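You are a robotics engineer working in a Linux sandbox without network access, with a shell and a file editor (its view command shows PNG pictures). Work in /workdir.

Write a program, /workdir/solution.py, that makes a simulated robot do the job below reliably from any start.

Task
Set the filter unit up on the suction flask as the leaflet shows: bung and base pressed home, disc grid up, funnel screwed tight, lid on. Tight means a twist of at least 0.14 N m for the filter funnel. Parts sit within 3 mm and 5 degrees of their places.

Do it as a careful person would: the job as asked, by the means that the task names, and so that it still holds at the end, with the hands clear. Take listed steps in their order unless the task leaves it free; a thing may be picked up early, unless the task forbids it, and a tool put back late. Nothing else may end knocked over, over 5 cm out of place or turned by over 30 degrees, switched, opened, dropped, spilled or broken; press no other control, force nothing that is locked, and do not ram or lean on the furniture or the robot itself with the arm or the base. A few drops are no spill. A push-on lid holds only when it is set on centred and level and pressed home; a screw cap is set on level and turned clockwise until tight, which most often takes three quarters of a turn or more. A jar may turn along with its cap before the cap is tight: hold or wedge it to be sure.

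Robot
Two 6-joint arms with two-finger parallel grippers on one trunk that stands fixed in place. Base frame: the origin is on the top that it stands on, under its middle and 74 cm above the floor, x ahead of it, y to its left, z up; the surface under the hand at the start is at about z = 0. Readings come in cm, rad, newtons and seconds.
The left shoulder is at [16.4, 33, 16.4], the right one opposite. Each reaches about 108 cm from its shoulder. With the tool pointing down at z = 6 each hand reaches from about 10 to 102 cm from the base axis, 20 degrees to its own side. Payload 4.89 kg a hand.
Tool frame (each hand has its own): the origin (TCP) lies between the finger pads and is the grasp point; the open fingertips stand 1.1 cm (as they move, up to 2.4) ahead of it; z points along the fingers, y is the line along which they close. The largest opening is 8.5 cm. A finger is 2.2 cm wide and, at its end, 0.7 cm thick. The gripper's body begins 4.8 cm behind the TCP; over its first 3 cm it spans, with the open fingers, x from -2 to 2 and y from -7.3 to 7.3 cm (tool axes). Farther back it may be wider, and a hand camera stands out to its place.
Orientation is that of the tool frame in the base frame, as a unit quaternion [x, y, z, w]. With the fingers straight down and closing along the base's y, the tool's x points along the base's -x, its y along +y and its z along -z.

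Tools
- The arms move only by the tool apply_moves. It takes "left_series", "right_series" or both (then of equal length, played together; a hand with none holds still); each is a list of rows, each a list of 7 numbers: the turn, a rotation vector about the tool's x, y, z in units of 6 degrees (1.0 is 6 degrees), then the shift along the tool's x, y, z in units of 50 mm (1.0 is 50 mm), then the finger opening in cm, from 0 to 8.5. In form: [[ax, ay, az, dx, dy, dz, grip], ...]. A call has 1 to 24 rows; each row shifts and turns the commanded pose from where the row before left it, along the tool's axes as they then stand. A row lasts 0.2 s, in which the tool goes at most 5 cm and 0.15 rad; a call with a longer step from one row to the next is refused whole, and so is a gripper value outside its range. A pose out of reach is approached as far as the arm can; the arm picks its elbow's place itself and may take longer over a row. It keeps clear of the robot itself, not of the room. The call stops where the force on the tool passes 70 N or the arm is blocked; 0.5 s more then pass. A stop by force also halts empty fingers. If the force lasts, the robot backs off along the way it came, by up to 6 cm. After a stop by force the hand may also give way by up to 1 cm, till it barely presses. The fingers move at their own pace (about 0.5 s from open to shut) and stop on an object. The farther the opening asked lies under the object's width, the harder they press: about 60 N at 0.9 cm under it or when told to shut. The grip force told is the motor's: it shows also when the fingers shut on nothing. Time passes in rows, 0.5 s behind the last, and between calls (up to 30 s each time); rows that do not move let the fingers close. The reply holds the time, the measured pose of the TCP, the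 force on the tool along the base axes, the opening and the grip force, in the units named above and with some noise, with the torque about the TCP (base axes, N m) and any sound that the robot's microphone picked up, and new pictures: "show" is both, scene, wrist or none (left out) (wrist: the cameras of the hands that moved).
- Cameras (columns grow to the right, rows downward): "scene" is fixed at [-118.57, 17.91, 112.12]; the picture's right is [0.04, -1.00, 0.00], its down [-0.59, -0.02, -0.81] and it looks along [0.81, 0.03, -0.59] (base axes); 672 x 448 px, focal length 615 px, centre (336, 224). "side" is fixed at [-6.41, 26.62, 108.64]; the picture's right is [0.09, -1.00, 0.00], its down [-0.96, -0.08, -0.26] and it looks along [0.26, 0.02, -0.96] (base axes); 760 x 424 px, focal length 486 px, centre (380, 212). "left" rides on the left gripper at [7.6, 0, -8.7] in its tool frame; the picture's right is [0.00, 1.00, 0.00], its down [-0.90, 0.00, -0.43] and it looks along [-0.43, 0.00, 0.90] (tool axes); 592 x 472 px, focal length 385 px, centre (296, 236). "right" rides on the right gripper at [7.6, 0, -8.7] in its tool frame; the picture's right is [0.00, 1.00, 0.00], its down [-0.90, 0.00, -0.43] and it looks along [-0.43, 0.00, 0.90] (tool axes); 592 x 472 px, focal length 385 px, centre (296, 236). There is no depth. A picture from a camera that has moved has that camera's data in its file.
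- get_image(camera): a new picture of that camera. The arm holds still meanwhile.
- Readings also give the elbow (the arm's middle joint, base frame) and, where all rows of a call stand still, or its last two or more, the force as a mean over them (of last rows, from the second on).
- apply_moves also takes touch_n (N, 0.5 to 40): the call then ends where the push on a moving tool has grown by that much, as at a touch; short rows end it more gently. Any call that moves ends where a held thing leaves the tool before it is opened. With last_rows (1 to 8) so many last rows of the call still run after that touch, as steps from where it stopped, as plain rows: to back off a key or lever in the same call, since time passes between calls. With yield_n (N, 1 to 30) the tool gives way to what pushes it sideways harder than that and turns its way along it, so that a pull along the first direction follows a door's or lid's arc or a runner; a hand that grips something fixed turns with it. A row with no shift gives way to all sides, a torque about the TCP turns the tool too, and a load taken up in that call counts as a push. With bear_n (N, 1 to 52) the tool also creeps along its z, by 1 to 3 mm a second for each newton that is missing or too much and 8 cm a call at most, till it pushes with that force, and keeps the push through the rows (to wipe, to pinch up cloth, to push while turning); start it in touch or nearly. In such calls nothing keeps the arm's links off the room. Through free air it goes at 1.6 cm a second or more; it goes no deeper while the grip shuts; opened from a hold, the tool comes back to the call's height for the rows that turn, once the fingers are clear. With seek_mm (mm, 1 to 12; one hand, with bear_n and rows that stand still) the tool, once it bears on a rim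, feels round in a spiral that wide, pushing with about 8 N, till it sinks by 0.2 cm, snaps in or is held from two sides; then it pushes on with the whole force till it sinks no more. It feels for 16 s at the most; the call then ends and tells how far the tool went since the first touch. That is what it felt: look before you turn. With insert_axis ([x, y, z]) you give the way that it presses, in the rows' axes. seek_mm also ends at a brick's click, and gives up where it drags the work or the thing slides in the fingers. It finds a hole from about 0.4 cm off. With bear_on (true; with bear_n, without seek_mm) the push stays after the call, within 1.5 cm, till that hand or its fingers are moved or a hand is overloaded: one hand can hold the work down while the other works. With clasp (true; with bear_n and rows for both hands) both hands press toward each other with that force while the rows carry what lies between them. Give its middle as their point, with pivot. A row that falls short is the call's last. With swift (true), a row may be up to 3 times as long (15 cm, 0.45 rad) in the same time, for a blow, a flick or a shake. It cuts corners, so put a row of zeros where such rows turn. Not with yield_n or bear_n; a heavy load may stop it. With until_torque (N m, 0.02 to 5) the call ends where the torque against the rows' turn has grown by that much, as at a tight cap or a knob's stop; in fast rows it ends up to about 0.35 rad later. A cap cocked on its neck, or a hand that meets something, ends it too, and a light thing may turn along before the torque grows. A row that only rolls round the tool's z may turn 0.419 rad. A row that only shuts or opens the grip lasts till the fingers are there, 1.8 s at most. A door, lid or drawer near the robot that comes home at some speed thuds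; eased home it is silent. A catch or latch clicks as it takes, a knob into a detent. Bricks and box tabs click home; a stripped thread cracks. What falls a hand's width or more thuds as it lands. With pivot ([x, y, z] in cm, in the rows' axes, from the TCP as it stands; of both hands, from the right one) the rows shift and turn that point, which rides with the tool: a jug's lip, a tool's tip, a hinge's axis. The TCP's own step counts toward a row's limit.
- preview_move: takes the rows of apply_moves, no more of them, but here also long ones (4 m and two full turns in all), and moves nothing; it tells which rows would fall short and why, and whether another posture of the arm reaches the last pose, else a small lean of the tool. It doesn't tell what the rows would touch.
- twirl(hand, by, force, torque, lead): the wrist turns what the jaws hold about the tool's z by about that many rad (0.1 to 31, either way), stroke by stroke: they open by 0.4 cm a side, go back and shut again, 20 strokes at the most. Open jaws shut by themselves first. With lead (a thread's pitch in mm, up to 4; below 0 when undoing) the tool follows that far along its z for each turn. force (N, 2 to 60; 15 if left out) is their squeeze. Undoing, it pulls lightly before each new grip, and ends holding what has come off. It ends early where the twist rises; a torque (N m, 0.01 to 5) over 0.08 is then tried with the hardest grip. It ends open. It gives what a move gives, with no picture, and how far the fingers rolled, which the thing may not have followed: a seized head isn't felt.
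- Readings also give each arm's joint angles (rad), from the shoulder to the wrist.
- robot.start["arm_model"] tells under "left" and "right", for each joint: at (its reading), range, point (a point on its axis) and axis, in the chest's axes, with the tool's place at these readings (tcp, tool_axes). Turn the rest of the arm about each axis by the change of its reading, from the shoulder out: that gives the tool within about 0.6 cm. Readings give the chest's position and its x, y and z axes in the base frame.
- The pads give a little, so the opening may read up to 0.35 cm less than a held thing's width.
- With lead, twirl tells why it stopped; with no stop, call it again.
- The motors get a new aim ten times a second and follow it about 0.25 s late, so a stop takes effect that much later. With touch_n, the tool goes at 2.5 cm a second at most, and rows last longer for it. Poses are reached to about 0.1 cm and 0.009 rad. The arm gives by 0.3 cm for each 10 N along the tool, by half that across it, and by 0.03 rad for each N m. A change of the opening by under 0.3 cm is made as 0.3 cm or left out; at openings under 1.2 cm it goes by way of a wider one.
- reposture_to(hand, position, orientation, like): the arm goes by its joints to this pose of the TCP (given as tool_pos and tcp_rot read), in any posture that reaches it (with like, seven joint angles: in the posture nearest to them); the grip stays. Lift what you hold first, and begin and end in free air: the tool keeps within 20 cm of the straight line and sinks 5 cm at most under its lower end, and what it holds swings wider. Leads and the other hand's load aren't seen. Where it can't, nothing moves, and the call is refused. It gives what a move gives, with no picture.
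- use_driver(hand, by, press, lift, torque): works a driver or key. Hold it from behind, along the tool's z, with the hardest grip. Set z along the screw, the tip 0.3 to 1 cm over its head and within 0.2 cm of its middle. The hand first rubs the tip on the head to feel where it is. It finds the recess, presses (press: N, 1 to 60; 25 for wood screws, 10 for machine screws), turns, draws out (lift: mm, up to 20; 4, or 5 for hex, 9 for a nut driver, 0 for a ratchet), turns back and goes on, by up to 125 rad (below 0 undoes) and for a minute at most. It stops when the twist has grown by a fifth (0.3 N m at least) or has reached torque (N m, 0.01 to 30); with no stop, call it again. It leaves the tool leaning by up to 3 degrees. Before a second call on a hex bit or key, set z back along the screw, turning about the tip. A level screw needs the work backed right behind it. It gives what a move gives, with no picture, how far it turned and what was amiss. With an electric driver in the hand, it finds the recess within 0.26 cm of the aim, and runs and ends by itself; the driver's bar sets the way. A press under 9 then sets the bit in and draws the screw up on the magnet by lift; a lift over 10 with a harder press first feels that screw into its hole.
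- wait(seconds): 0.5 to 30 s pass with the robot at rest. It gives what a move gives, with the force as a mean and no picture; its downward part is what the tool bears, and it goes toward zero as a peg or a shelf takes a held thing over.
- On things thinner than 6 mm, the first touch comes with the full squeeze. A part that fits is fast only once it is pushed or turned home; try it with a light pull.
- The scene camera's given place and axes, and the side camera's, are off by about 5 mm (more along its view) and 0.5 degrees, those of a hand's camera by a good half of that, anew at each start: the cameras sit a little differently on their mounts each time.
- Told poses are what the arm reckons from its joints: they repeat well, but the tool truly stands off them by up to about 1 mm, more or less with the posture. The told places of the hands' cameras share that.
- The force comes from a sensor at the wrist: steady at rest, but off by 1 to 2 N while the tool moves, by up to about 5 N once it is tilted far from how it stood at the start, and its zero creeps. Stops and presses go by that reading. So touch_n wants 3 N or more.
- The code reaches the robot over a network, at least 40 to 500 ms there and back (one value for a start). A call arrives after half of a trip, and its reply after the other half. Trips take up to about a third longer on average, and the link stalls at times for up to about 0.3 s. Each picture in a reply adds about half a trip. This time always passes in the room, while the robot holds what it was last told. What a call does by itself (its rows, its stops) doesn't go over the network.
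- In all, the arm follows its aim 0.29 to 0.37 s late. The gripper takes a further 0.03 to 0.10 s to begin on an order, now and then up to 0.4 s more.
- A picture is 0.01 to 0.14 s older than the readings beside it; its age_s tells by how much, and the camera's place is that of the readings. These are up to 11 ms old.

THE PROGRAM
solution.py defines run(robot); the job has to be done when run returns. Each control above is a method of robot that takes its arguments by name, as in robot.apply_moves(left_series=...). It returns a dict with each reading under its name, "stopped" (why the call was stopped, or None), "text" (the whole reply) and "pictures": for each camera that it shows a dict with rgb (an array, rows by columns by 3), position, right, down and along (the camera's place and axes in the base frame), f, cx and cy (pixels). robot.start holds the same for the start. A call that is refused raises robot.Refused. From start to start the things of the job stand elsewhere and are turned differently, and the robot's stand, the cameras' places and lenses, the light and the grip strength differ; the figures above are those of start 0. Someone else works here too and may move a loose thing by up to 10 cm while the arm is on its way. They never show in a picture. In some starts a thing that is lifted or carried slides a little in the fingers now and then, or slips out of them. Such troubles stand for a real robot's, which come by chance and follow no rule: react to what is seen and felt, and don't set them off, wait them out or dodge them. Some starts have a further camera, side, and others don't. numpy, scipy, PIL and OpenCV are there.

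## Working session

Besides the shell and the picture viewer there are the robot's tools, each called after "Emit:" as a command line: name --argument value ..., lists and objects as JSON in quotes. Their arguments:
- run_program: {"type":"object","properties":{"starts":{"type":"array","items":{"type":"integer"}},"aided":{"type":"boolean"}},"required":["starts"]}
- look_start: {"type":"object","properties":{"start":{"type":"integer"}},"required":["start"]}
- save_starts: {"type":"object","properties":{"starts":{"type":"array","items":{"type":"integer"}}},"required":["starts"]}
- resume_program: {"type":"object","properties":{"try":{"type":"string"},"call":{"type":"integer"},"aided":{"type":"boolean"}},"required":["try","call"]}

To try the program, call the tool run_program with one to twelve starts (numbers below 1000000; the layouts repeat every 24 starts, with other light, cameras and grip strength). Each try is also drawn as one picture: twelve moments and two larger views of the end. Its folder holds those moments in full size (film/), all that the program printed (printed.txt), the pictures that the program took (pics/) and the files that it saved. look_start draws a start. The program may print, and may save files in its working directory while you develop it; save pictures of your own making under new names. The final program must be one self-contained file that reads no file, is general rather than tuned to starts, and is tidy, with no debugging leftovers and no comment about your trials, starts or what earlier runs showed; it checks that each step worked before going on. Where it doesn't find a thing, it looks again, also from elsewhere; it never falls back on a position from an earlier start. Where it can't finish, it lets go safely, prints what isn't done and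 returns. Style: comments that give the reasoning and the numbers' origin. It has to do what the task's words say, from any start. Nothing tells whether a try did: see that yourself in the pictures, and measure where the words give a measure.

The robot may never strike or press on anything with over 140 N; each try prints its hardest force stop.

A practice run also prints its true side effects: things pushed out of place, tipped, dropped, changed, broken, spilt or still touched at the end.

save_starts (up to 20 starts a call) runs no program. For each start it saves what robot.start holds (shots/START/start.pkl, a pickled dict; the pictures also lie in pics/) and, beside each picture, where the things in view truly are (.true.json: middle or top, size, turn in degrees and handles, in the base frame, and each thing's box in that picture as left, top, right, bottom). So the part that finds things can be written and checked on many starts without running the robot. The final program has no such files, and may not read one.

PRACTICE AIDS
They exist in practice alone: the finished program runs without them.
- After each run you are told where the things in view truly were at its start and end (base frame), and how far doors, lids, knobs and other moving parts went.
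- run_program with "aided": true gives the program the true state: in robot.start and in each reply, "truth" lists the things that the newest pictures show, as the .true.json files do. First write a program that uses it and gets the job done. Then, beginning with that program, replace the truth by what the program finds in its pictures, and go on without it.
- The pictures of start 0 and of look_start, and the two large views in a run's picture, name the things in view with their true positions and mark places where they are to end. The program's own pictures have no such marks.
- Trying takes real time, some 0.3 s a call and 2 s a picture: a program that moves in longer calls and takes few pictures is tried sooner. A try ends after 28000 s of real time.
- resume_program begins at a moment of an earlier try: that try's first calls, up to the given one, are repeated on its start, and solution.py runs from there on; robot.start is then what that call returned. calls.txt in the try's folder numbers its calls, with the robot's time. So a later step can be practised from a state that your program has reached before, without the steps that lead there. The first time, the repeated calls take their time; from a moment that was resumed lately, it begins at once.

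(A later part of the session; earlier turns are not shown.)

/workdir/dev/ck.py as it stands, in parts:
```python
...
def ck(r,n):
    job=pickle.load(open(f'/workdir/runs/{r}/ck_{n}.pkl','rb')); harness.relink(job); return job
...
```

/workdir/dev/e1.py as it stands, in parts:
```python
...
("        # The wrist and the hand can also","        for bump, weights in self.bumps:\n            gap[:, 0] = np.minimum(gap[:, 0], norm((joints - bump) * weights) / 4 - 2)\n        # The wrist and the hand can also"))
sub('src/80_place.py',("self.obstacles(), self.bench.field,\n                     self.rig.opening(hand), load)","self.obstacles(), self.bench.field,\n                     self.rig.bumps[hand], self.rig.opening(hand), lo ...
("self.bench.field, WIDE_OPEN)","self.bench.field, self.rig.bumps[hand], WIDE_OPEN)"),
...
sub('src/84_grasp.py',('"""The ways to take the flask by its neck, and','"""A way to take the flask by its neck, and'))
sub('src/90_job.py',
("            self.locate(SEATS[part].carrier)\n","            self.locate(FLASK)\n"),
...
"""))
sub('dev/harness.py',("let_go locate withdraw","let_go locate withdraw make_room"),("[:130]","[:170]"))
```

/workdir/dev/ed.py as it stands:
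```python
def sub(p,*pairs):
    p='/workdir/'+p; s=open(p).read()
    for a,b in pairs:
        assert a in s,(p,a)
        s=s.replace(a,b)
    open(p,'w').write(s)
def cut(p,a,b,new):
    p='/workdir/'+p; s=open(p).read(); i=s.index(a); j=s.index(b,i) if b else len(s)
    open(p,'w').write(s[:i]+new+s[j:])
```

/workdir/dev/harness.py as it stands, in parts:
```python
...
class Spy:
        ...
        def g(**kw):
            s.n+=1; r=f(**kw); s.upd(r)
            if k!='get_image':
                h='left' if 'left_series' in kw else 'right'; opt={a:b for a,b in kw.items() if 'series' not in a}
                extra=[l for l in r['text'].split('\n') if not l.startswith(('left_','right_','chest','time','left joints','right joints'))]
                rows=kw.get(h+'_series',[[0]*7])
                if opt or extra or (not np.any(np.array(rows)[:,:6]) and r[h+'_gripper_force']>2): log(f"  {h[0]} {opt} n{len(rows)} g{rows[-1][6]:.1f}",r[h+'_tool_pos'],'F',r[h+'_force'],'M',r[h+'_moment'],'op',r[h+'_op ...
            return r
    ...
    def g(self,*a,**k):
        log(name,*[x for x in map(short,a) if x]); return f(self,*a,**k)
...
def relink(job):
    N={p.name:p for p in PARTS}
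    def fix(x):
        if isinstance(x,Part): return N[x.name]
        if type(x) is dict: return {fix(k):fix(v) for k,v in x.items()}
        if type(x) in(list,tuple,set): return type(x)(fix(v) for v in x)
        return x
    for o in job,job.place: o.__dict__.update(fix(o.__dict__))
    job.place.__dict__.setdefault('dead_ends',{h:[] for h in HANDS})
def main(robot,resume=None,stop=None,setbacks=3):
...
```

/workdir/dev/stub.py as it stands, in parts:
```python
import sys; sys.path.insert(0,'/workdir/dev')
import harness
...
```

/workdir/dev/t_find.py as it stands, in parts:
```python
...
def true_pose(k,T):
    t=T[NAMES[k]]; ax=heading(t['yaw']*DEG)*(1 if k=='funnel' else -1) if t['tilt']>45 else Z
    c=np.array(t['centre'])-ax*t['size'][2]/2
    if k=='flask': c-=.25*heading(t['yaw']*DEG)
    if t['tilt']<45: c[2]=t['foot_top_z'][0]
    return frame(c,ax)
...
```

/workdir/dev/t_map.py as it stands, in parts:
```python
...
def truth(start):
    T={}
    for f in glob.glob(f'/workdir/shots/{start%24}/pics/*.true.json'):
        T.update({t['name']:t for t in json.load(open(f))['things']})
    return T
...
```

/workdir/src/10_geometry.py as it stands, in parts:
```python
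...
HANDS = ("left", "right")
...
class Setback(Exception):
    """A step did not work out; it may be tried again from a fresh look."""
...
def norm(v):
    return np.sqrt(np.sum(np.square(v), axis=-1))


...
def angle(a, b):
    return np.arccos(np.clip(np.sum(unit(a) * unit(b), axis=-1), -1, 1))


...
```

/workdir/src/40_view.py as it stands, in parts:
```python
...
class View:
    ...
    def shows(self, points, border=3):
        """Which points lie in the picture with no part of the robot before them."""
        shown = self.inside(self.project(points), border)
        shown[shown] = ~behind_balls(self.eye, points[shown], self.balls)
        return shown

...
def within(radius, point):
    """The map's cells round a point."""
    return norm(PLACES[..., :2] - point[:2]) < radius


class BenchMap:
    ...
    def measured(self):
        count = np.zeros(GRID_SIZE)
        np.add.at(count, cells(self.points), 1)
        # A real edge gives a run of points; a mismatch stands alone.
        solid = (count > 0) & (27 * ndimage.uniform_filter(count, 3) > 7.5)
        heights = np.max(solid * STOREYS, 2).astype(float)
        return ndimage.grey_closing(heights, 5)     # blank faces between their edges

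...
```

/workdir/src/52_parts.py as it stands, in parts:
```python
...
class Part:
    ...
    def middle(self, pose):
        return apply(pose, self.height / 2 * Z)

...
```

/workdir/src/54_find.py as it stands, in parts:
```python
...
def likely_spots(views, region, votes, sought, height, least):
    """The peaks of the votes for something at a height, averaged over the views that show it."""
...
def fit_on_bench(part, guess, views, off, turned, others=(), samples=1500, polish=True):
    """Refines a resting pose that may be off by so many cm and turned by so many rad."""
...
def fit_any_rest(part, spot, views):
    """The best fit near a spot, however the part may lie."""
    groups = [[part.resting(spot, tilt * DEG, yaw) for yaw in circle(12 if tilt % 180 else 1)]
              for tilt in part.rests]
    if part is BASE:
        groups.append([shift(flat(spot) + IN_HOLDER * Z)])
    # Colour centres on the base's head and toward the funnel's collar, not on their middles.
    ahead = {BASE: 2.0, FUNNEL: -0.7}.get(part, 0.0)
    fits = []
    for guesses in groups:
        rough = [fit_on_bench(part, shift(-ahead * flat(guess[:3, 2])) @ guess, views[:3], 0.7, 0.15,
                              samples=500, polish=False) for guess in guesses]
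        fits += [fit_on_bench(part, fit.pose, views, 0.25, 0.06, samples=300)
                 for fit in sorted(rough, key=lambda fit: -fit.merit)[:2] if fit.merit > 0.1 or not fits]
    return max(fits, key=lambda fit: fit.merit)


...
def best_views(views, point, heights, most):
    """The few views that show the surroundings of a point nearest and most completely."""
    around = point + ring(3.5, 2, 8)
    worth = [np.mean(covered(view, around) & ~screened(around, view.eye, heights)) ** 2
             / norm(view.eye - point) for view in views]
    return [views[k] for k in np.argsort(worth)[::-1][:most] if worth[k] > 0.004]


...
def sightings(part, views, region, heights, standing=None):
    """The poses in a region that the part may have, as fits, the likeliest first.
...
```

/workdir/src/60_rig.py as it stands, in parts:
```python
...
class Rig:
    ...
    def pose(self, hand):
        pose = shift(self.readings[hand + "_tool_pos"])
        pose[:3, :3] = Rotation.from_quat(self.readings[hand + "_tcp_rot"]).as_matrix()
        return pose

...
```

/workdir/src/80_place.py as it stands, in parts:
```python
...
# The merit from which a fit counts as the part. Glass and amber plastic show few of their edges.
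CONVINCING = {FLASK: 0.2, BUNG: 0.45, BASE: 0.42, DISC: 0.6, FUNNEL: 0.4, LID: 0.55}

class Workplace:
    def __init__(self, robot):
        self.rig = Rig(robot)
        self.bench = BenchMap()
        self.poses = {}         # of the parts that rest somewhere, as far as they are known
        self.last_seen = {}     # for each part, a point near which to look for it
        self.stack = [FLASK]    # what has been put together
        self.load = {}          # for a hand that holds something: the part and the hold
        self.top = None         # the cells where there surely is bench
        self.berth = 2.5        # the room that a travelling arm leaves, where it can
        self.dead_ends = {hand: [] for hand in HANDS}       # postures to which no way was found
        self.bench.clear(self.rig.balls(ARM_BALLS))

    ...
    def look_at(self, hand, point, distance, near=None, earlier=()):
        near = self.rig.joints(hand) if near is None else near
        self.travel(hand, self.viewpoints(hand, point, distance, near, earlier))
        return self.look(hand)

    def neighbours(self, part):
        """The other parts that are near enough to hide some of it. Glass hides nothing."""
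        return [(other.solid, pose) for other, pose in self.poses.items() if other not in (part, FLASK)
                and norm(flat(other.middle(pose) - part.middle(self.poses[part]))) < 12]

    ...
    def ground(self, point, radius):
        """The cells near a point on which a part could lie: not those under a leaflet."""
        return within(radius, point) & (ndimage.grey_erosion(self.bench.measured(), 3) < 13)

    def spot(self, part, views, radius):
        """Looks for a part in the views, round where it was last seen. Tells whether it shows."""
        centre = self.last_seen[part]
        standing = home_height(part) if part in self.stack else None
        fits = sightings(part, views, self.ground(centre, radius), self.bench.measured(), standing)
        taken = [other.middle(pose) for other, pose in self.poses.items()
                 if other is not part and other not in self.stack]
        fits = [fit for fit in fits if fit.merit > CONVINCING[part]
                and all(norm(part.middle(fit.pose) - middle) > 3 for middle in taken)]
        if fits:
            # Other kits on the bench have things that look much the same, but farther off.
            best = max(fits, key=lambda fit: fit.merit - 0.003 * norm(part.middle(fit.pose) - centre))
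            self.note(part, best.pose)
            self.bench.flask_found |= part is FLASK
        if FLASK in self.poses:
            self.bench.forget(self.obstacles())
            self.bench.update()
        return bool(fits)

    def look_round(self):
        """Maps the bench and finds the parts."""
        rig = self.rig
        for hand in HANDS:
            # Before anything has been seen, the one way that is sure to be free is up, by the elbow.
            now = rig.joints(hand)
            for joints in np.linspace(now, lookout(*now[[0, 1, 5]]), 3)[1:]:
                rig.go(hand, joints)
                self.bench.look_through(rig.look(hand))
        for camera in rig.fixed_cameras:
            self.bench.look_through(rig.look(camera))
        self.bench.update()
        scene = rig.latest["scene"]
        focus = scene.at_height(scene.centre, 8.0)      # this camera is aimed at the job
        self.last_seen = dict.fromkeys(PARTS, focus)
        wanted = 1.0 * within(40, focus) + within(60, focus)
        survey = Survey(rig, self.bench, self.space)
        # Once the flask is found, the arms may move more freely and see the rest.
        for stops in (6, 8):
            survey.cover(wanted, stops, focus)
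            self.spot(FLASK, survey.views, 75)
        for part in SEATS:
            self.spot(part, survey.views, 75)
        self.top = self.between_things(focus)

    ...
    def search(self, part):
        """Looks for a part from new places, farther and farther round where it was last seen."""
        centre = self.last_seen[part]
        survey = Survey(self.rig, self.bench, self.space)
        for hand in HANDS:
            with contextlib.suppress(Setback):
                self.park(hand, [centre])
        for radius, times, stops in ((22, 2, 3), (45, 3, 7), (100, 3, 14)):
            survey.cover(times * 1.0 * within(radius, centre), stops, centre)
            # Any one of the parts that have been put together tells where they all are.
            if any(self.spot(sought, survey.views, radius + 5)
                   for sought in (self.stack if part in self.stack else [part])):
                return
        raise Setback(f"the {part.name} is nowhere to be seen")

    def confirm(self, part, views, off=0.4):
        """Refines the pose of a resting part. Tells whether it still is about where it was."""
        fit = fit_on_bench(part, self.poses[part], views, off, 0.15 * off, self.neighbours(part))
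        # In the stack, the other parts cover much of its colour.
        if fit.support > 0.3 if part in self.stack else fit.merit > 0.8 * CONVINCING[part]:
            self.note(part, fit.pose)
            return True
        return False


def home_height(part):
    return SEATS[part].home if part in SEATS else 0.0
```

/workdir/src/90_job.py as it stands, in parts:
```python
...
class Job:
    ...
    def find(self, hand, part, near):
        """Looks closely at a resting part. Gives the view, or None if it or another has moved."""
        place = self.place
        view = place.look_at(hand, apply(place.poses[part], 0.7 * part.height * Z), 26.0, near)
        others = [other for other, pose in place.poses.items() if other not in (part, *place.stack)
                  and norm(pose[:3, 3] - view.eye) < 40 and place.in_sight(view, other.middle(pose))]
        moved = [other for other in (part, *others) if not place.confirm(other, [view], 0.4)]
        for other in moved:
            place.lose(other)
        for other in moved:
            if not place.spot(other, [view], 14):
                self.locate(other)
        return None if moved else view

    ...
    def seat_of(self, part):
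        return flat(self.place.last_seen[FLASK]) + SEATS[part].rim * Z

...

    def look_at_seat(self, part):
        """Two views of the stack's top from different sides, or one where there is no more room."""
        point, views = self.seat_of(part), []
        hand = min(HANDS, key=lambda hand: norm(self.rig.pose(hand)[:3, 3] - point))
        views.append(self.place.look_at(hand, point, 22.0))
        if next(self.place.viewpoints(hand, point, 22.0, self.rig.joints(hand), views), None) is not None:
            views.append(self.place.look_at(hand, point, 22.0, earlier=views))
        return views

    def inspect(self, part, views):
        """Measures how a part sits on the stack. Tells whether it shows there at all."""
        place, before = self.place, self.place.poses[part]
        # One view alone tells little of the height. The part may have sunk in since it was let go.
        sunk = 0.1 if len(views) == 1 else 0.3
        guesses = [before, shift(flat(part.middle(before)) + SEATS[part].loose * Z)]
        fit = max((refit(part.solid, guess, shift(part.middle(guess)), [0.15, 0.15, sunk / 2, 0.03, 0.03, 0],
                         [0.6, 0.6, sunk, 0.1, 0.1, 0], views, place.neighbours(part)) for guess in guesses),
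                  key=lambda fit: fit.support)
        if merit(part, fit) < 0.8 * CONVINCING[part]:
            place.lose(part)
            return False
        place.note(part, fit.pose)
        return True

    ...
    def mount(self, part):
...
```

```bash
cd /workdir; for r in 037_start2 037_start0 037_start8 037_start13 031_start11; do grep -B1 "spot funnel" runs/$r/log.txt | cut -c1-200; done; cat src/50_fit.py | sed -n 75,204p; ls runs/031_start11/pics | head -5; ls /tmp/*.py
```

```text
[104 228s]   sightings [(0.3, 35, -58, 90), (0.13, 31, -15, 0), (0.08, 37, -60, 92)]
[104 228s] spot funnel False 14  TRUE [35.5, -58.4, 2.8] y-15.0 t91 z-0.1
--
[261 508s]   sightings [(0.22, 36, -55, 89), (0.14, 33, -59, 0)]
[261 508s] spot funnel False 3  TRUE [35.5, -58.4, 2.8] y-15.0 t91 z-0.1
[306 577s]   sightings [(0.49, 35, -58, 90), (0.17, 37, -58, 89), (0.07, 64, -66, 89)]
[306 578s] spot funnel True 10 [ 35.47 -58.51   2.84] tilt 90.8 z 2.89 TRUE [35.5, -58.4, 2.8] y-15.0 t91 z-0.1
[99 195s]   sightings [(0.49, 16, 0, 91), (0.19, 13, 24, 0), (0.13, 16, -1, 90)]
[99 195s] spot funnel True 13 [16.26  0.82  2.75] tilt 91.8 z 2.87 TRUE [16.0, 1.0, 2.8] y-71.0 t91 z-0.1
[104 207s]   sightings [(0.5, 25, -50, 91), (0.33, 17, -14, 89), (0.18, 31, -49, 89)]
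[104 208s] spot funnel True 14 [ 25.55 -50.7    2.82] tilt 91.3 z 2.91 TRUE [25.7, -50.7, 2.8] y-175.0 t91 z-0.1
[103 223s]   sightings [(0.5, 14, -52, 90), (0.17, 19, -48, 91), (0.17, 20, -38, 91)]
[103 223s] spot funnel True 14 [ 14.64 -52.68   2.72] tilt 90.7 z 2.76 TRUE [14.7, -52.8, 2.8] y-138.0 t91 z-0.1
[92 169s]   sightings [(0.5, 73, -42, 0), (0.27, 48, -30, 92), (0.1, 38, -65, 89)]
[92 169s] spot funnel False 12  TRUE [50.3, -32.8, 2.8] y175.0 t91 z-0.1
--
[242 447s]   sightings [(0.32, 48, -32, 180), (0.25, 52, -31, 91), (0.15, 51, -53, 0)]
[242 447s] spot funnel False 2  TRUE [50.3, -32.8, 2.8] y175.0 t91 z-0.1
[288 525s]   sightings [(0.5, 50, -32, 90), (0.09, 28, -57, 92), (0.05, 18, -1, 92)]
[288 526s] spot funnel True 9 [ 50.26 -32.77   2.75] tilt 90.3 z 2.77 TRUE [50.3, -32.8, 2.8] y175.0 t91 z-0.1
--
[297 543s]   sightings [(0.62, 43, -26, 91), (0.16, 49, -27, 89)]
[297 544s] spot funnel True 1 [ 43.4  -26.24   2.89] tilt 91.0 z 2.96 TRUE [43.4, -26.3, 2.9] y75.0 t91 z-1.3
    def outline(self, eye):
        edges = [straight_edge(*(ends + self.tip) * [1, side, 1], 0.05 * np.sqrt(norm(ends[1] - ends[0])))
                 for ends in self.EDGES for side in (-1, 1)]
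        return tuple(np.vstack(column) for column in zip(*edges))


class Edges:
    """The edges of one view."""

    def __init__(self, view):
        self.smooth = cv2.GaussianBlur(view.rgb.astype(np.float32), (0, 0), 0.8)
        gx, gy = (cv2.Sobel(self.smooth, -1, *order, scale=1 / 8) for order in ((1, 0), (0, 1)))
        xx, yy, xy = (cv2.GaussianBlur((a * b).sum(2), (0, 0), 1.2)
                      for a, b in ((gx, gx), (gy, gy), (gx, gy)))
        self.grain = np.percentile(xx + yy, 35) + 0.1
        # The gradient's direction at twice its angle, so that its sign drops out.
        self.bearing = np.dstack([xx - yy, 2 * xy]) / (xx + yy + 8 * self.grain)[..., None]

    def agreement(self, pixels, normals):
        """Near 1 on a clear edge with that normal, 0 on plain ground, -1 across an edge."""
        nx, ny = normals[..., 0], normals[..., 1]
        bearing = sample(self.bearing, pixels)
        return bearing[..., 0] * (nx * nx - ny * ny) + bearing[..., 1] * 2 * nx * ny

    def nearest(self, pixels, normals, reach):
        """How far along each normal the likeliest edge lies, and how clear it is (0 to 1)."""
        steps = np.arange(-2 * reach - 1.5, 2 * reach + 1.6, 0.5)
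        across = pixels[:, None] + steps[:, None] * normals[:, None]
        along = (normals[:, ::-1] * [1, -1])[:, None]
        profile = sum(sample(self.smooth, across + t * along) for t in (-2, -1, 0, 1, 2)) / 5
        slope = norm(profile[:, 2:] - profile[:, :-2])
        before, at, after, steps = slope[:, :-2], slope[:, 1:-1], slope[:, 2:], steps[2:-2]
        peak = (at >= before) & (at > after)
        choice = np.argmax(peak * np.sqrt(at) * np.exp(-0.5 * (steps / reach) ** 2), 1)
        before, at, after, peak = (a[np.arange(len(a)), choice] for a in (before, at, after, peak))
        fine = np.clip(0.25 * (before - after) / np.minimum(before - 2 * at + after, -1e-6), -0.3, 0.3)
        return steps[choice] + fine, peak * at ** 2 / (at ** 2 + 8 * self.grain)


class Fit:
    """The pose of a shape that suits the views best, near a guess.

    spread tells how far the guess may be off: three shifts along the axes of
    the frame about, then three turns round them; 0 holds one fixed. others are
    the (solid, pose) pairs that may hide it. support is the share of the
    outline that lies on edges, and count how many of its points show.
    """

    def __init__(self, shape, guess, about, spread, views, others=(), samples=1500, polish=True):
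        self.shape, self.guess, self.about = shape, guess, about
        self.spread, self.views, self.others = np.array(spread, float), views, others
        results = self.search(samples)
        if polish:
            results = [self.refine(start) for start in [np.zeros(6)] + [r[2] for r in results]]
        self.support, self.count, self.offset = max(
            results, key=lambda result: result[0] - 0.003 * np.sum(result[2] ** 2))
        self.pose = self.motion(self.offset) @ guess

    def motion(self, offsets):
        """The moves that offsets stand for; these are counted in spreads."""
        twists = offsets * self.spread
        local = np.tile(np.eye(4), twists.shape[:-1] + (1, 1))
        local[..., :3, :3] = Rotation.from_rotvec(twists[..., 3:]).as_matrix()
        local[..., :3, 3] = twists[..., :3]
        return self.about @ local @ inv(self.about)

    def outlines(self, offset):
        """For each view: the points that show, their pixels and their normals."""
        pose = self.motion(offset) @ self.guess
        for view in self.views:
            points, tangents = self.shape.outline(apply(inv(pose), view.eye))
            points, tangents = apply(pose, points), tangents @ pose[:3, :3].T
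            shown = view.shows(points) & ~view.hidden(points, [*self.others, *view.held])
            if shown.any():
                pixels = view.project(points[shown])
                along = unit(view.project((points + 0.05 * tangents)[shown]) - pixels)
                yield view, points[shown], pixels, along[:, ::-1] * [1, -1]

    @staticmethod
    def moved(view, motions, points):
        return view.project(points @ motions[:, :3, :3].transpose(0, 2, 1) + motions[:, None, :3, 3])

    def search(self, samples):
        """The best few of many random offsets, each with its rough support and count."""
        offsets = np.random.default_rng(0).uniform(-2, 2, (samples, 6)) * (self.spread > 0)
        motions, score, count = self.motion(offsets), np.zeros(samples), 0
        for view, points, _, normals in self.outlines(np.zeros(6)):
            some = slice(None, None, len(points) // 120 + 1)
            pixels = self.moved(view, motions, points[some])
            score += view.edges.agreement(pixels, normals[some]).mean(1) * len(points)
            count += len(points)
        results = []
        for _ in range(3):
            best = np.argmax(score)
            results.append((score[best] / max(count, 20), count, offsets[best]))
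            score[norm(offsets - offsets[best]) < 0.5] = -count
        return results

    def refine(self, offset):
        """Gauss-Newton steps onto the nearest edges, looking less far each time."""
        for reach in (3.0, 2.5, 2.0, 1.5, 1.2, 1.0, 1.0):
            matrix, pull, hits = np.eye(6), -offset, []
            nudges = self.motion(offset + 0.01 * np.eye(6)) @ inv(self.motion(offset))
            for view, points, pixels, normals in self.outlines(offset):
                slopes = np.sum((self.moved(view, nudges, points) - pixels) * normals, 2) / 0.01
                misses, clear = view.edges.nearest(pixels, normals, reach)
                aligned = view.edges.agreement((pixels + misses[:, None] * normals)[None], normals)[0]
                weights = clear * (aligned > 0) / (1 + (misses / (0.7 * reach)) ** 2) ** 2
                # Neighbouring points err together, so that each counts as good to only 2 px.
                matrix += slopes * weights @ slopes.T / 4
                pull = pull + slopes @ (weights * misses) / 4
                hits += list(np.clip(1.5 * aligned, 0, 1) * clear * (np.abs(misses) < 1.3))
            offset = offset + np.linalg.solve(matrix, pull)
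        return sum(hits) / max(len(hits), 20), len(hits), offset


def refit(solid, guess, about, close, wide, views, others):
    """A fit within the close spread, unless one within the wide spread is plainly better."""
    near = Fit(solid, guess, about, close, views, others, 1000)
    far = Fit(solid, guess, about, wide, views, others, 12000)
    return Fit(solid, far.pose, about, close, views, others, 1000) if far.support > near.support + 0.08 else near


def mount_of(views, opening):
    """Where a hand camera truly sits in the frame that it is told to have, by its own fingers."""
    # The fingers keep their place in the picture, so the mean washes out all else.
    mean = View(views[0].name, np.mean([view.rgb for view in views], 0), CAMERA,
                views[0].focal, views[0].centre, np.zeros((0, 4)))
    fit = Fit(Fingers(opening), np.eye(4), CAMERA, [0.3] * 3 + [0.3 * DEG] * 3, [mean], samples=6000)
    return inv(CAMERA) @ inv(fit.pose) @ CAMERA, fit.support
000_left.json
000_left.png
000_right.json
000_right.png
000_scene.json
/tmp/a.py
/tmp/b.py
/tmp/e.py
/tmp/sum.py
```

```bash
cd /workdir; cat > /tmp/a.py <<'E'
import sys; sys.path.insert(0,'/workdir/dev')
from ck import *
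import glob
for r,s in (('037_start2',2),('031_start11',11)):
    n=sorted(int(f.split('_')[-1][:-4]) for f in glob.glob(f'/workdir/runs/{r}/ck_*'))[1]
    job=ck(r,n); pl=job.place; V=[v for h in HANDS for v in job.rig.open_handed[h] if v.eye[2]>40]
    for v in V: v.pose=v.told@job.rig.mount[v.name]; v.held=[]
    P=true_pose('funnel',truth(s)); m=FUNNEL.middle(P); H=pl.bench.measured()
    for k in range(3):
        W=V[k::3]; sp=likely_spots(W,within(12,m),colour_votes,'orange',3.5,.2)
        near=best_views(W,sp[0],H,4); t=time.time(); f=fit_any_rest(FUNNEL,sp[0],near); g=fit_on_bench(FUNNEL,P,near,.25,.06)
        print(r,len(W),len(near),'ahead %.1f side %.1f'%((sp[0]-m)@P[:3,2],(sp[0]-m)@np.cross(Z,P[:3,2])),'merit %.2f off %.1f ang %.0f'%(f.merit,norm(FUNNEL.middle(f.pose)-m),angle(f.pose[:3,2],P[:3,2])/DEG),'true %.2f %.2f'%(g.merit,g.support),'%.1fs'%(time.time()-t))
E
python3 /tmp/a.py; python3 - <<'E'
import sys; sys.path.insert(0,'/workdir/dev')
from ed import *
sub('src/54_find.py',('''    ahead = {BASE: 2.0, FUNNEL: -0.7}.get(part, 0.0)
''','''    aheads = {BASE: [2.0], FUNNEL: [-0.3, -2.3]}.get(part, [0.0])
'''),("samples=500, polish=False) for guess in guesses]","samples=500, polish=False) for guess in guesses for ahead in aheads]"),("key=lambda fit: -fit.merit)[:2] if","key=lambda fit: -fit.merit)[:3] if"))
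sub('src/80_place.py',("FUNNEL: 0.4,","FUNNEL: 0.33,"))
E
python3 /tmp/a.py
```

```text
037_start2 16 4 ahead -0.7 side 0.2 merit 0.34 off 0.3 ang 1 true 0.34 0.34 2.6s
037_start2 15 3 ahead -1.0 side 0.2 merit 0.42 off 0.3 ang 1 true 0.40 0.40 1.9s
037_start2 15 4 ahead -0.7 side 0.3 merit 0.43 off 0.3 ang 2 true 0.44 0.44 2.6s
031_start11 14 4 ahead -0.2 side -0.1 merit 0.49 off 0.1 ang 1 true 0.49 0.49 3.1s
031_start11 13 4 ahead 0.5 side -0.1 merit 0.50 off 0.1 ang 1 true 0.51 0.51 2.9s
031_start11 13 4 ahead 0.7 side 0.2 merit 0.48 off 0.1 ang 1 true 0.48 0.48 2.7s
037_start2 16 4 ahead -0.7 side 0.2 merit 0.34 off 0.3 ang 2 true 0.34 0.34 4.7s
037_start2 15 3 ahead -1.0 side 0.2 merit 0.39 off 0.2 ang 2 true 0.40 0.40 3.7s
037_start2 15 4 ahead -0.7 side 0.3 merit 0.43 off 0.3 ang 2 true 0.44 0.44 4.6s
031_start11 14 4 ahead -0.2 side -0.1 merit 0.48 off 0.1 ang 1 true 0.49 0.49 4.9s
031_start11 13 4 ahead 0.5 side -0.1 merit 0.51 off 0.1 ang 1 true 0.51 0.51 4.9s
031_start11 13 4 ahead 0.7 side 0.2 merit 0.48 off 0.1 ang 2 true 0.48 0.48 4.6s
```

```bash
cd /workdir; python3 - <<'E'
import sys; sys.path.insert(0,'/workdir/dev')
from ed import *
sub('src/54_find.py',("FUNNEL: [-0.3, -2.3]","FUNNEL: [-1.2, 0.6]"))
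cut('src/80_place.py','    def spot(self, part, views, radius):','        if fits:\n            # Other kits','''    def spot(self, part, views, centre, radius):
        """Looks for a part in the views, round a point. Tells whether it shows."""
        standing = home_height(part) if part in self.stack else None
        taken = [other.middle(pose) for other, pose in self.poses.items()
                 if other is not part and other not in self.stack]
        fits = [fit for fit in sightings(part, views, self.ground(centre, radius), self.bench.measured(), standing)
                if all(norm(part.middle(fit.pose) - middle) > 3 for middle in taken)]
        self.hunches[part] = [part.middle(fit.pose) for fit in fits[:2] if fit.merit > 0.55 * CONVINCING[part]]
        fits = [fit for fit in fits if fit.merit > CONVINCING[part]]
''')
sub('src/80_place.py',("self.spot(FLASK, survey.views, 75)","self.spot(FLASK, survey.views, focus, 75)"),("self.spot(part, survey.views, 75)","self.spot(part, survey.views, focus, 75)"),
("            if any(self.spot(sought, survey.views, radius + 5)\n","            if any(self.spot(sought, survey.views, centre, radius + 5) or self.follow_up(sought)\n"),
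("        self.stack = [FLASK]  ","        self.hunches = {}       # and where something looked a little like it\n        self.stack = [FLASK]  "),
('''    def confirm(self, part,''','''    def follow_up(self, part):
        """Takes a close look at what seemed a little like the part from afar. Tells whether it is there."""
        for point in self.hunches[part]:
            with contextlib.suppress(Setback):
                if self.spot(part, self.look_closely(point, 30.0), point, 8):
                    return True
        return False

    def confirm(self, part,'''),
('''    def neighbours(self, part):''','''    def look_closely(self, point, distance):
        """Two views of a point from different sides, or one where there is no more room."""
        for hand in sorted(HANDS, key=lambda hand: norm(self.rig.pose(hand)[:3, 3] - point)):
            views = []
            with contextlib.suppress(Setback):
                for _ in range(2):
                    views.append(self.look_at(hand, point, distance, earlier=views))
            if views:
                return views
        raise Setback("no camera gets a close look")

    def neighbours(self, part):'''))
cut('src/90_job.py','    def look_at_seat(self, part):','    def inspect(self','''    def look_at_seat(self, part):
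        return self.place.look_closely(self.seat_of(part), 22.0)

''')
sub('src/90_job.py',("place.spot(other, [view], 14)","place.spot(other, [view], place.last_seen[other], 14)"))
sub('dev/harness.py',("    job.place.__dict__.setdefault('dead_ends'","    job.place.__dict__.setdefault('hunches',{}); job.place.__dict__.setdefault('dead_ends'"))
E
cat > dev/build.py <<'E'
import glob
open('/workdir/solution.py','w').write('\n\n'.join(open(f).read().rstrip('\n')+'\n' for f in sorted(glob.glob('/workdir/src/*.py'))))
E
sed -n 1,60p src/10_geometry.py; python3 -c "
import sys; sys.path.insert(0,'dev'); import lib"
```

```text
import collections
import contextlib
import copy
import functools
import itertools

import cv2
import numpy as np
from scipy import ndimage
from scipy.spatial.transform import Rotation

# ---------------------------------------------------------------------------
# Geometry. Lengths are in cm, angles in rad, poses are 4 x 4 matrices.
# ---------------------------------------------------------------------------

X, Y, Z = np.eye(3)
HANDS = ("left", "right")
OTHER = {"left": "right", "right": "left"}
DEG = np.pi / 180


class Setback(Exception):
    """A step did not work out; it may be tried again from a fresh look."""


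class Blocked(Setback):
    """The arm met something where the way was thought to be free."""


def norm(v):
    return np.sqrt(np.sum(np.square(v), axis=-1))


def unit(v):
    return v / np.maximum(norm(v), 1e-9)[..., None]


def angle(a, b):
    return np.arccos(np.clip(np.sum(unit(a) * unit(b), axis=-1), -1, 1))


def flat(v):
    return v * np.array([1.0, 1.0, 0.0])


def heading(a):
    return np.array([np.cos(a), np.sin(a), 0.0])


def circle(n):
    return np.arange(n) * 2 * np.pi / n


def shift(v):
    pose = np.eye(4)
    pose[:3, 3] = v
    return pose


def turn(rotvec):
```

Emit:
run_program --starts '[8,13,1,3,4,5,6,7]' --aided true

```text
start 8: the program ran to its end; ended at 790 s after 378 calls; force stops 0; side effects: none; picture: runs/039_start8/film.png
truly, at the start (base frame, cm): suction flask middle [20.6, -32.4, 5.5], turned -45.0 degrees; filter disc middle [-2.9, -23.8, 0.5], turned -111.0 degrees; funnel lid middle [44.2, -48.1, 1.3], turned -85.0 degrees; silicone bung middle [10.2, -26.3, 1.4], turned 23.0 degrees; filter base middle [17.4, -14.7, 2.8], turned -144.0 degrees; filter funnel middle [25.7, -50.7, 2.8], turned -175.0 degrees; filter leaflet middle [39.2, -6.4, 13.3], turned -55.0 degrees; stem holder middle [6.0, -13.1, 1.8], turned -45.0 degrees
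truly, at the end (base frame, cm): suction flask middle [23.1, -34.3, 5.5], turned -44.0 degrees; filter disc middle [22.9, -34.1, 15.9], turned 136.0 degrees; funnel lid middle [22.8, -34.0, 23.3], turned -135.0 degrees; silicone bung middle [22.9, -34.1, 11.1], turned 4.0 degrees; filter base middle [22.9, -34.1, 11.7], turned 67.0 degrees; filter funnel middle [22.9, -34.1, 18.7], turned -109.0 degrees
Trouble with the bung: stopped in row 6 (right hand): the arm was blocked (upper arm on something outside); the commanded pose is now the measured one.
Trouble with the funnel: the arm fell short of its aim.
The filter unit is set up.
stack 6 calls 378 real 1069 cpu 185

start 13: the program ran to its end; ended at 813 s after 371 calls; force stops 0; side effects: none; picture: runs/039_start13/film.png
truly, at the start (base frame, cm): suction flask middle [37.0, -44.4, 5.5], turned 44.0 degrees; filter disc middle [23.5, -28.3, 0.5], turned 132.0 degrees; funnel lid middle [34.0, -26.7, 1.3], turned 43.0 degrees; silicone bung middle [52.8, -43.4, 1.4], turned 22.0 degrees; filter base middle [21.3, -40.1, 2.8], turned -20.0 degrees; filter funnel middle [14.7, -52.8, 2.8], turned -138.0 degrees; filter leaflet middle [57.9, -19.3, 13.3], turned -42.0 degrees
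truly, at the end (base frame, cm): suction flask middle [37.8, -44.8, 5.5], turned 16.0 degrees; filter disc middle [37.5, -44.8, 15.9], turned 123.0 degrees; funnel lid middle [37.6, -44.8, 23.3], turned 14.0 degrees; silicone bung middle [37.5, -44.8, 11.1], turned -26.0 degrees; filter base middle [37.5, -44.8, 11.7], turned -6.0 degrees; filter funnel middle [37.5, -44.8, 18.7], turned 76.0 degrees
Trouble with the base: it slipped out of the fingers.
Trouble with the base: it slipped out of the fingers.
The filter unit is set up.
stack 6 calls 371 real 1018 cpu 152

start 1: the program ran to its end; ended at 670 s after 326 calls; force stops 0; side effects: none; picture: runs/039_start1/film.png
truly, at the start (base frame, cm): suction flask middle [26.1, 20.6, 5.5], turned -11.0 degrees; filter disc middle [36.3, 42.4, 0.5], turned 43.0 degrees; funnel lid middle [13.6, 10.9, 1.3], turned -54.0 degrees; silicone bung middle [22.3, 1.2, 1.4], turned 24.0 degrees; filter base middle [11.5, 20.7, 2.8], turned -24.0 degrees; filter funnel middle [36.6, 24.6, 2.8], turned 80.0 degrees; green oxygen sensor middle [24.0, -12.6, 4.3], turned -90.0 degrees; filter leaflet middle [58.9, 25.9, 13.3], turned -98.0 degrees; stem holder middle [25.0, 51.5, 1.8], turned -90.0 degrees; sensor holder middle [24.0, -22.0, 2.5], turned -90.0 degrees
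truly, at the end (base frame, cm): suction flask middle [26.7, 21.1, 5.5], turned -32.0 degrees; filter disc middle [26.5, 21.3, 15.9], turned 29.0 degrees; funnel lid middle [26.6, 21.3, 23.3], turned -69.0 degrees; silicone bung middle [26.5, 21.3, 11.1], turned -2.0 degrees; filter base middle [26.5, 21.3, 11.7], turned -76.0 degrees; filter funnel middle [26.5, 21.3, 18.7], turned 106.0 degrees
Trouble with the base: it did not go into its seat.
The filter unit is set up.
stack 6 calls 326 real 908 cpu 145

start 3: the program ran to its end; ended at 667 s after 316 calls; force stops 0; side effects: none; picture: runs/039_start3/film.png
truly, at the start (base frame, cm): suction flask middle [69.9, -38.0, 5.5], turned -39.0 degrees; filter disc middle [39.2, -41.0, 0.5], turned 97.0 degrees; funnel lid middle [15.1, -24.3, 1.3], turned 51.0 degrees; silicone bung middle [45.7, -35.4, 1.4], turned -127.0 degrees; filter base middle [54.9, -24.1, 2.8], turned 128.0 degrees; filter funnel middle [32.3, -29.3, 2.8], turned -99.0 degrees; filter leaflet middle [32.8, -63.1, 13.3], turned 133.0 degrees; stem holder middle [61.2, -47.0, 1.8], turned 135.0 degrees; green oxygen sensor middle [16.5, -1.0, 4.3], turned 135.0 degrees; blue acidity sensor middle [14.0, 1.6, 4.3], turned 135.0 degrees; yellow turbidity sensor middle [11.5, 4.1, 4.3], turned 135.0 degrees; red conductivity sensor middle [8.9, 6.6, 4.3], turned 135.0 degrees; sensor holder middle [9.9, 5.7, 2.5], turned 135.0 degrees; wiper shaft middle [6.4, 9.2, 5.5], turned 135.0 degrees
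truly, at the end (base frame, cm): suction flask middle [70.0, -37.7, 5.5], turned -42.0 degrees; filter disc middle [69.8, -37.5, 15.9], turned 102.0 degrees; funnel lid middle [69.8, -37.4, 23.3], turned 112.0 degrees; silicone bung middle [69.8, -37.5, 11.1], turned -179.0 degrees; filter base middle [69.8, -37.5, 11.7], turned 139.0 degrees; filter funnel middle [69.8, -37.5, 18.7], turned -42.0 degrees
The filter unit is set up.
stack 6 calls 316 real 922 cpu 153

start 4: the program ran to its end; ended at 522 s after 283 calls; force stops 0; side effects: none; picture: runs/039_start4/film.png
truly, at the start (base frame, cm): suction flask middle [69.6, 62.3, 5.5], turned -127.0 degrees; filter disc middle [52.0, 51.8, 0.5], turned 40.0 degrees; funnel lid middle [65.7, 28.3, 1.3], turned -75.0 degrees; silicone bung middle [63.7, 44.4, 1.4], turned -69.0 degrees; filter base middle [55.4, 17.6, 2.8], turned -116.0 degrees; filter funnel middle [37.8, 38.8, 2.8], turned -20.0 degrees; filter leaflet middle [38.3, 69.3, 13.3], turned 41.0 degrees
truly, at the end (base frame, cm): suction flask middle [70.1, 62.4, 5.5], turned -163.0 degrees; filter disc middle [70.4, 62.5, 15.9], turned -11.0 degrees; funnel lid middle [70.4, 62.5, 23.3], turned -46.0 degrees; silicone bung middle [70.3, 62.5, 11.1], turned -65.0 degrees; filter base middle [70.3, 62.5, 11.7], turned -126.0 degrees; filter funnel middle [70.3, 62.5, 18.7], turned 51.0 degrees
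Trouble with the disc: it slipped out of the fingers.
The filter unit is set up.
stack 6 calls 283 real 719 cpu 126

start 5: the program ran to its end; ended at 750 s after 300 calls; force stops 0; side effects: wj bung is still touched; picture: runs/039_start5/film.png
truly, at the start (base frame, cm): suction flask middle [51.9, -53.0, 5.5], turned -25.0 degrees; filter disc middle [66.7, -26.6, 0.5], turned 110.0 degrees; funnel lid middle [26.0, -25.4, 1.3], turned -165.0 degrees; silicone bung middle [41.1, -21.3, 1.4], turned -152.0 degrees; filter base middle [58.1, -39.1, 2.8], turned 55.0 degrees; filter funnel middle [32.4, -34.6, 2.8], turned 44.0 degrees; filter leaflet middle [32.7, -60.5, 13.3], turned 132.0 degrees; green oxygen sensor middle [23.6, -8.1, 4.3], turned 135.0 degrees; stem holder middle [68.2, -54.1, 1.8], turned 135.0 degrees
truly, at the end (base frame, cm): suction flask middle [51.9, -53.0, 5.5], turned -25.0 degrees; filter disc middle [66.7, -26.6, 0.5], turned 110.0 degrees; funnel lid middle [26.0, -25.4, 1.3], turned -165.0 degrees; silicone bung middle [36.2, 5.2, 4.9], turned -21.0 degrees; filter base middle [58.1, -39.1, 2.8], turned 55.0 degrees; filter funnel middle [32.4, -34.6, 2.8], turned 44.0 degrees; green oxygen sensor middle [23.6, -8.1, 4.3], turned 135.0 degrees; blue acidity sensor middle [21.1, -5.5, 4.3], turned 135.0 degrees; yellow turbidity sensor middle [18.5, -3.0, 4.3], turned 135.0 degrees; sensor holder middle [17.0, -1.4, 2.5], turned 135.0 degrees; red conductivity sensor middle [16.0, -0.4, 4.3], turned 135.0 degrees; wiper shaft middle [13.4, 2.1, 5.5], turned 135.0 degrees; wiper brush middle [10.1, 5.4, 4.0], turned 135.0 degrees
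Trouble with the bung: no hand can take it where it lies.
Trouble with the bung: no hand can take it where it lies.
Trouble with the bung: no hand can take it where it lies.
Trouble with the bung: it did not get to its seat.
too many Setback('it did not get to its seat')
stack 1 calls 300 real 1019 cpu 197

start 6: the program ran to its end; ended at 450 s after 234 calls; force stops 0; side effects: wj filter base is still touched; picture: runs/039_start6/film.png
truly, at the start (base frame, cm): suction flask middle [50.8, -24.7, 5.5], turned -121.0 degrees; filter disc middle [58.3, -46.6, 0.5], turned 161.0 degrees; funnel lid middle [42.7, -37.9, 1.3], turned 84.0 degrees; silicone bung middle [38.6, -18.6, 1.4], turned 143.0 degrees; filter base middle [60.3, -33.1, 2.8], turned -140.0 degrees; filter funnel middle [47.0, -12.5, 2.8], turned -32.0 degrees; filter leaflet middle [38.3, -70.0, 13.3], turned 129.0 degrees; stem holder middle [68.2, -54.1, 1.8], turned 135.0 degrees; green oxygen sensor middle [23.6, -8.1, 4.3], turned 135.0 degrees
truly, at the end (base frame, cm): suction flask middle [50.9, -23.7, 5.5], turned -122.0 degrees; filter disc middle [58.3, -46.6, 0.5], turned 161.0 degrees; funnel lid middle [42.7, -37.9, 1.3], turned 84.0 degrees; silicone bung middle [51.1, -23.5, 11.1], turned 174.0 degrees; filter base middle [51.1, -23.6, 11.8], turned 164.0 degrees; filter funnel middle [47.0, -12.5, 2.8], turned -32.0 degrees; green oxygen sensor middle [23.6, -8.1, 4.3], turned 135.0 degrees; blue acidity sensor middle [21.1, -5.5, 4.3], turned 135.0 degrees; stem holder middle [68.2, -54.1, 1.8], turned 135.0 degrees; yellow turbidity sensor middle [18.5, -3.0, 4.3], turned 135.0 degrees; sensor holder middle [17.0, -1.4, 2.5], turned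 135.0 degrees; red conductivity sensor middle [16.0, -0.4, 4.3], turned 135.0 degrees
Trouble with the base: it did not go into its seat.
Trouble with the base: it did not go into its seat.
Trouble with the base: it did not go into its seat.
Trouble with the base: it did not go into its seat.
too many Setback('it did not go into its seat')
stack 2 calls 234 real 709 cpu 112

start 7: the program ran to its end; ended at 494 s after 243 calls; force stops 0; side effects: wj filter base is still touched; picture: runs/039_start7/film.png
truly, at the start (base frame, cm): suction flask middle [37.5, -35.9, 5.5], turned 121.0 degrees; filter disc middle [71.3, -41.8, 0.5], turned 89.0 degrees; funnel lid middle [51.9, -15.2, 1.3], turned 151.0 degrees; silicone bung middle [57.7, -23.2, 1.4], turned -166.0 degrees; filter base middle [55.9, -52.0, 2.8], turned -108.0 degrees; filter funnel middle [41.8, -49.4, 2.8], turned 24.0 degrees; filter leaflet middle [30.6, -69.0, 13.3], turned 133.0 degrees; stem holder middle [68.2, -54.1, 1.8], turned 135.0 degrees; green oxygen sensor middle [23.6, -8.1, 4.3], turned 135.0 degrees; blue acidity sensor middle [21.1, -5.5, 4.3], turned 135.0 degrees; yellow turbidity sensor middle [18.5, -3.0, 4.3], turned 135.0 degrees; red conductivity sensor middle [16.0, -0.4, 4.3], turned 135.0 degrees; sensor holder middle [17.0, -1.4, 2.5], turned 135.0 degrees; wiper shaft middle [13.4, 2.1, 5.5], turned 135.0 degrees
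truly, at the end (base frame, cm): suction flask middle [36.9, -35.9, 5.5], turned 122.0 degrees; filter disc middle [71.3, -41.8, 0.5], turned 89.0 degrees; funnel lid middle [51.9, -15.2, 1.3], turned 151.0 degrees; silicone bung middle [37.0, -36.1, 11.1], turned -180.0 degrees; filter base middle [37.0, -36.1, 11.8], turned 161.0 degrees; filter funnel middle [41.8, -49.4, 2.8], turned 24.0 degrees; green oxygen sensor middle [23.6, -8.1, 4.3], turned 135.0 degrees; filter leaflet middle [30.6, -69.0, 13.3], turned 133.0 degrees; blue acidity sensor middle [21.1, -5.5, 4.3], turned 135.0 degrees; stem holder middle [68.2, -54.1, 1.8], turned 135.0 degrees; yellow turbidity sensor middle [18.5, -3.0, 4.3], turned 135.0 degrees; sensor holder middle [17.0, -1.4, 2.5], turned 135.0 degrees; red conductivity sensor middle [16.0, -0.4, 4.3], turned 135.0 degrees
Trouble with the base: it did not go into its seat.
Trouble with the base: it did not go into its seat.
Trouble with the base: it did not go into its seat.
Trouble with the base: it did not go into its seat.
too many Setback('it did not go into its seat')
stack 2 calls 243 real 755 cpu 119
```

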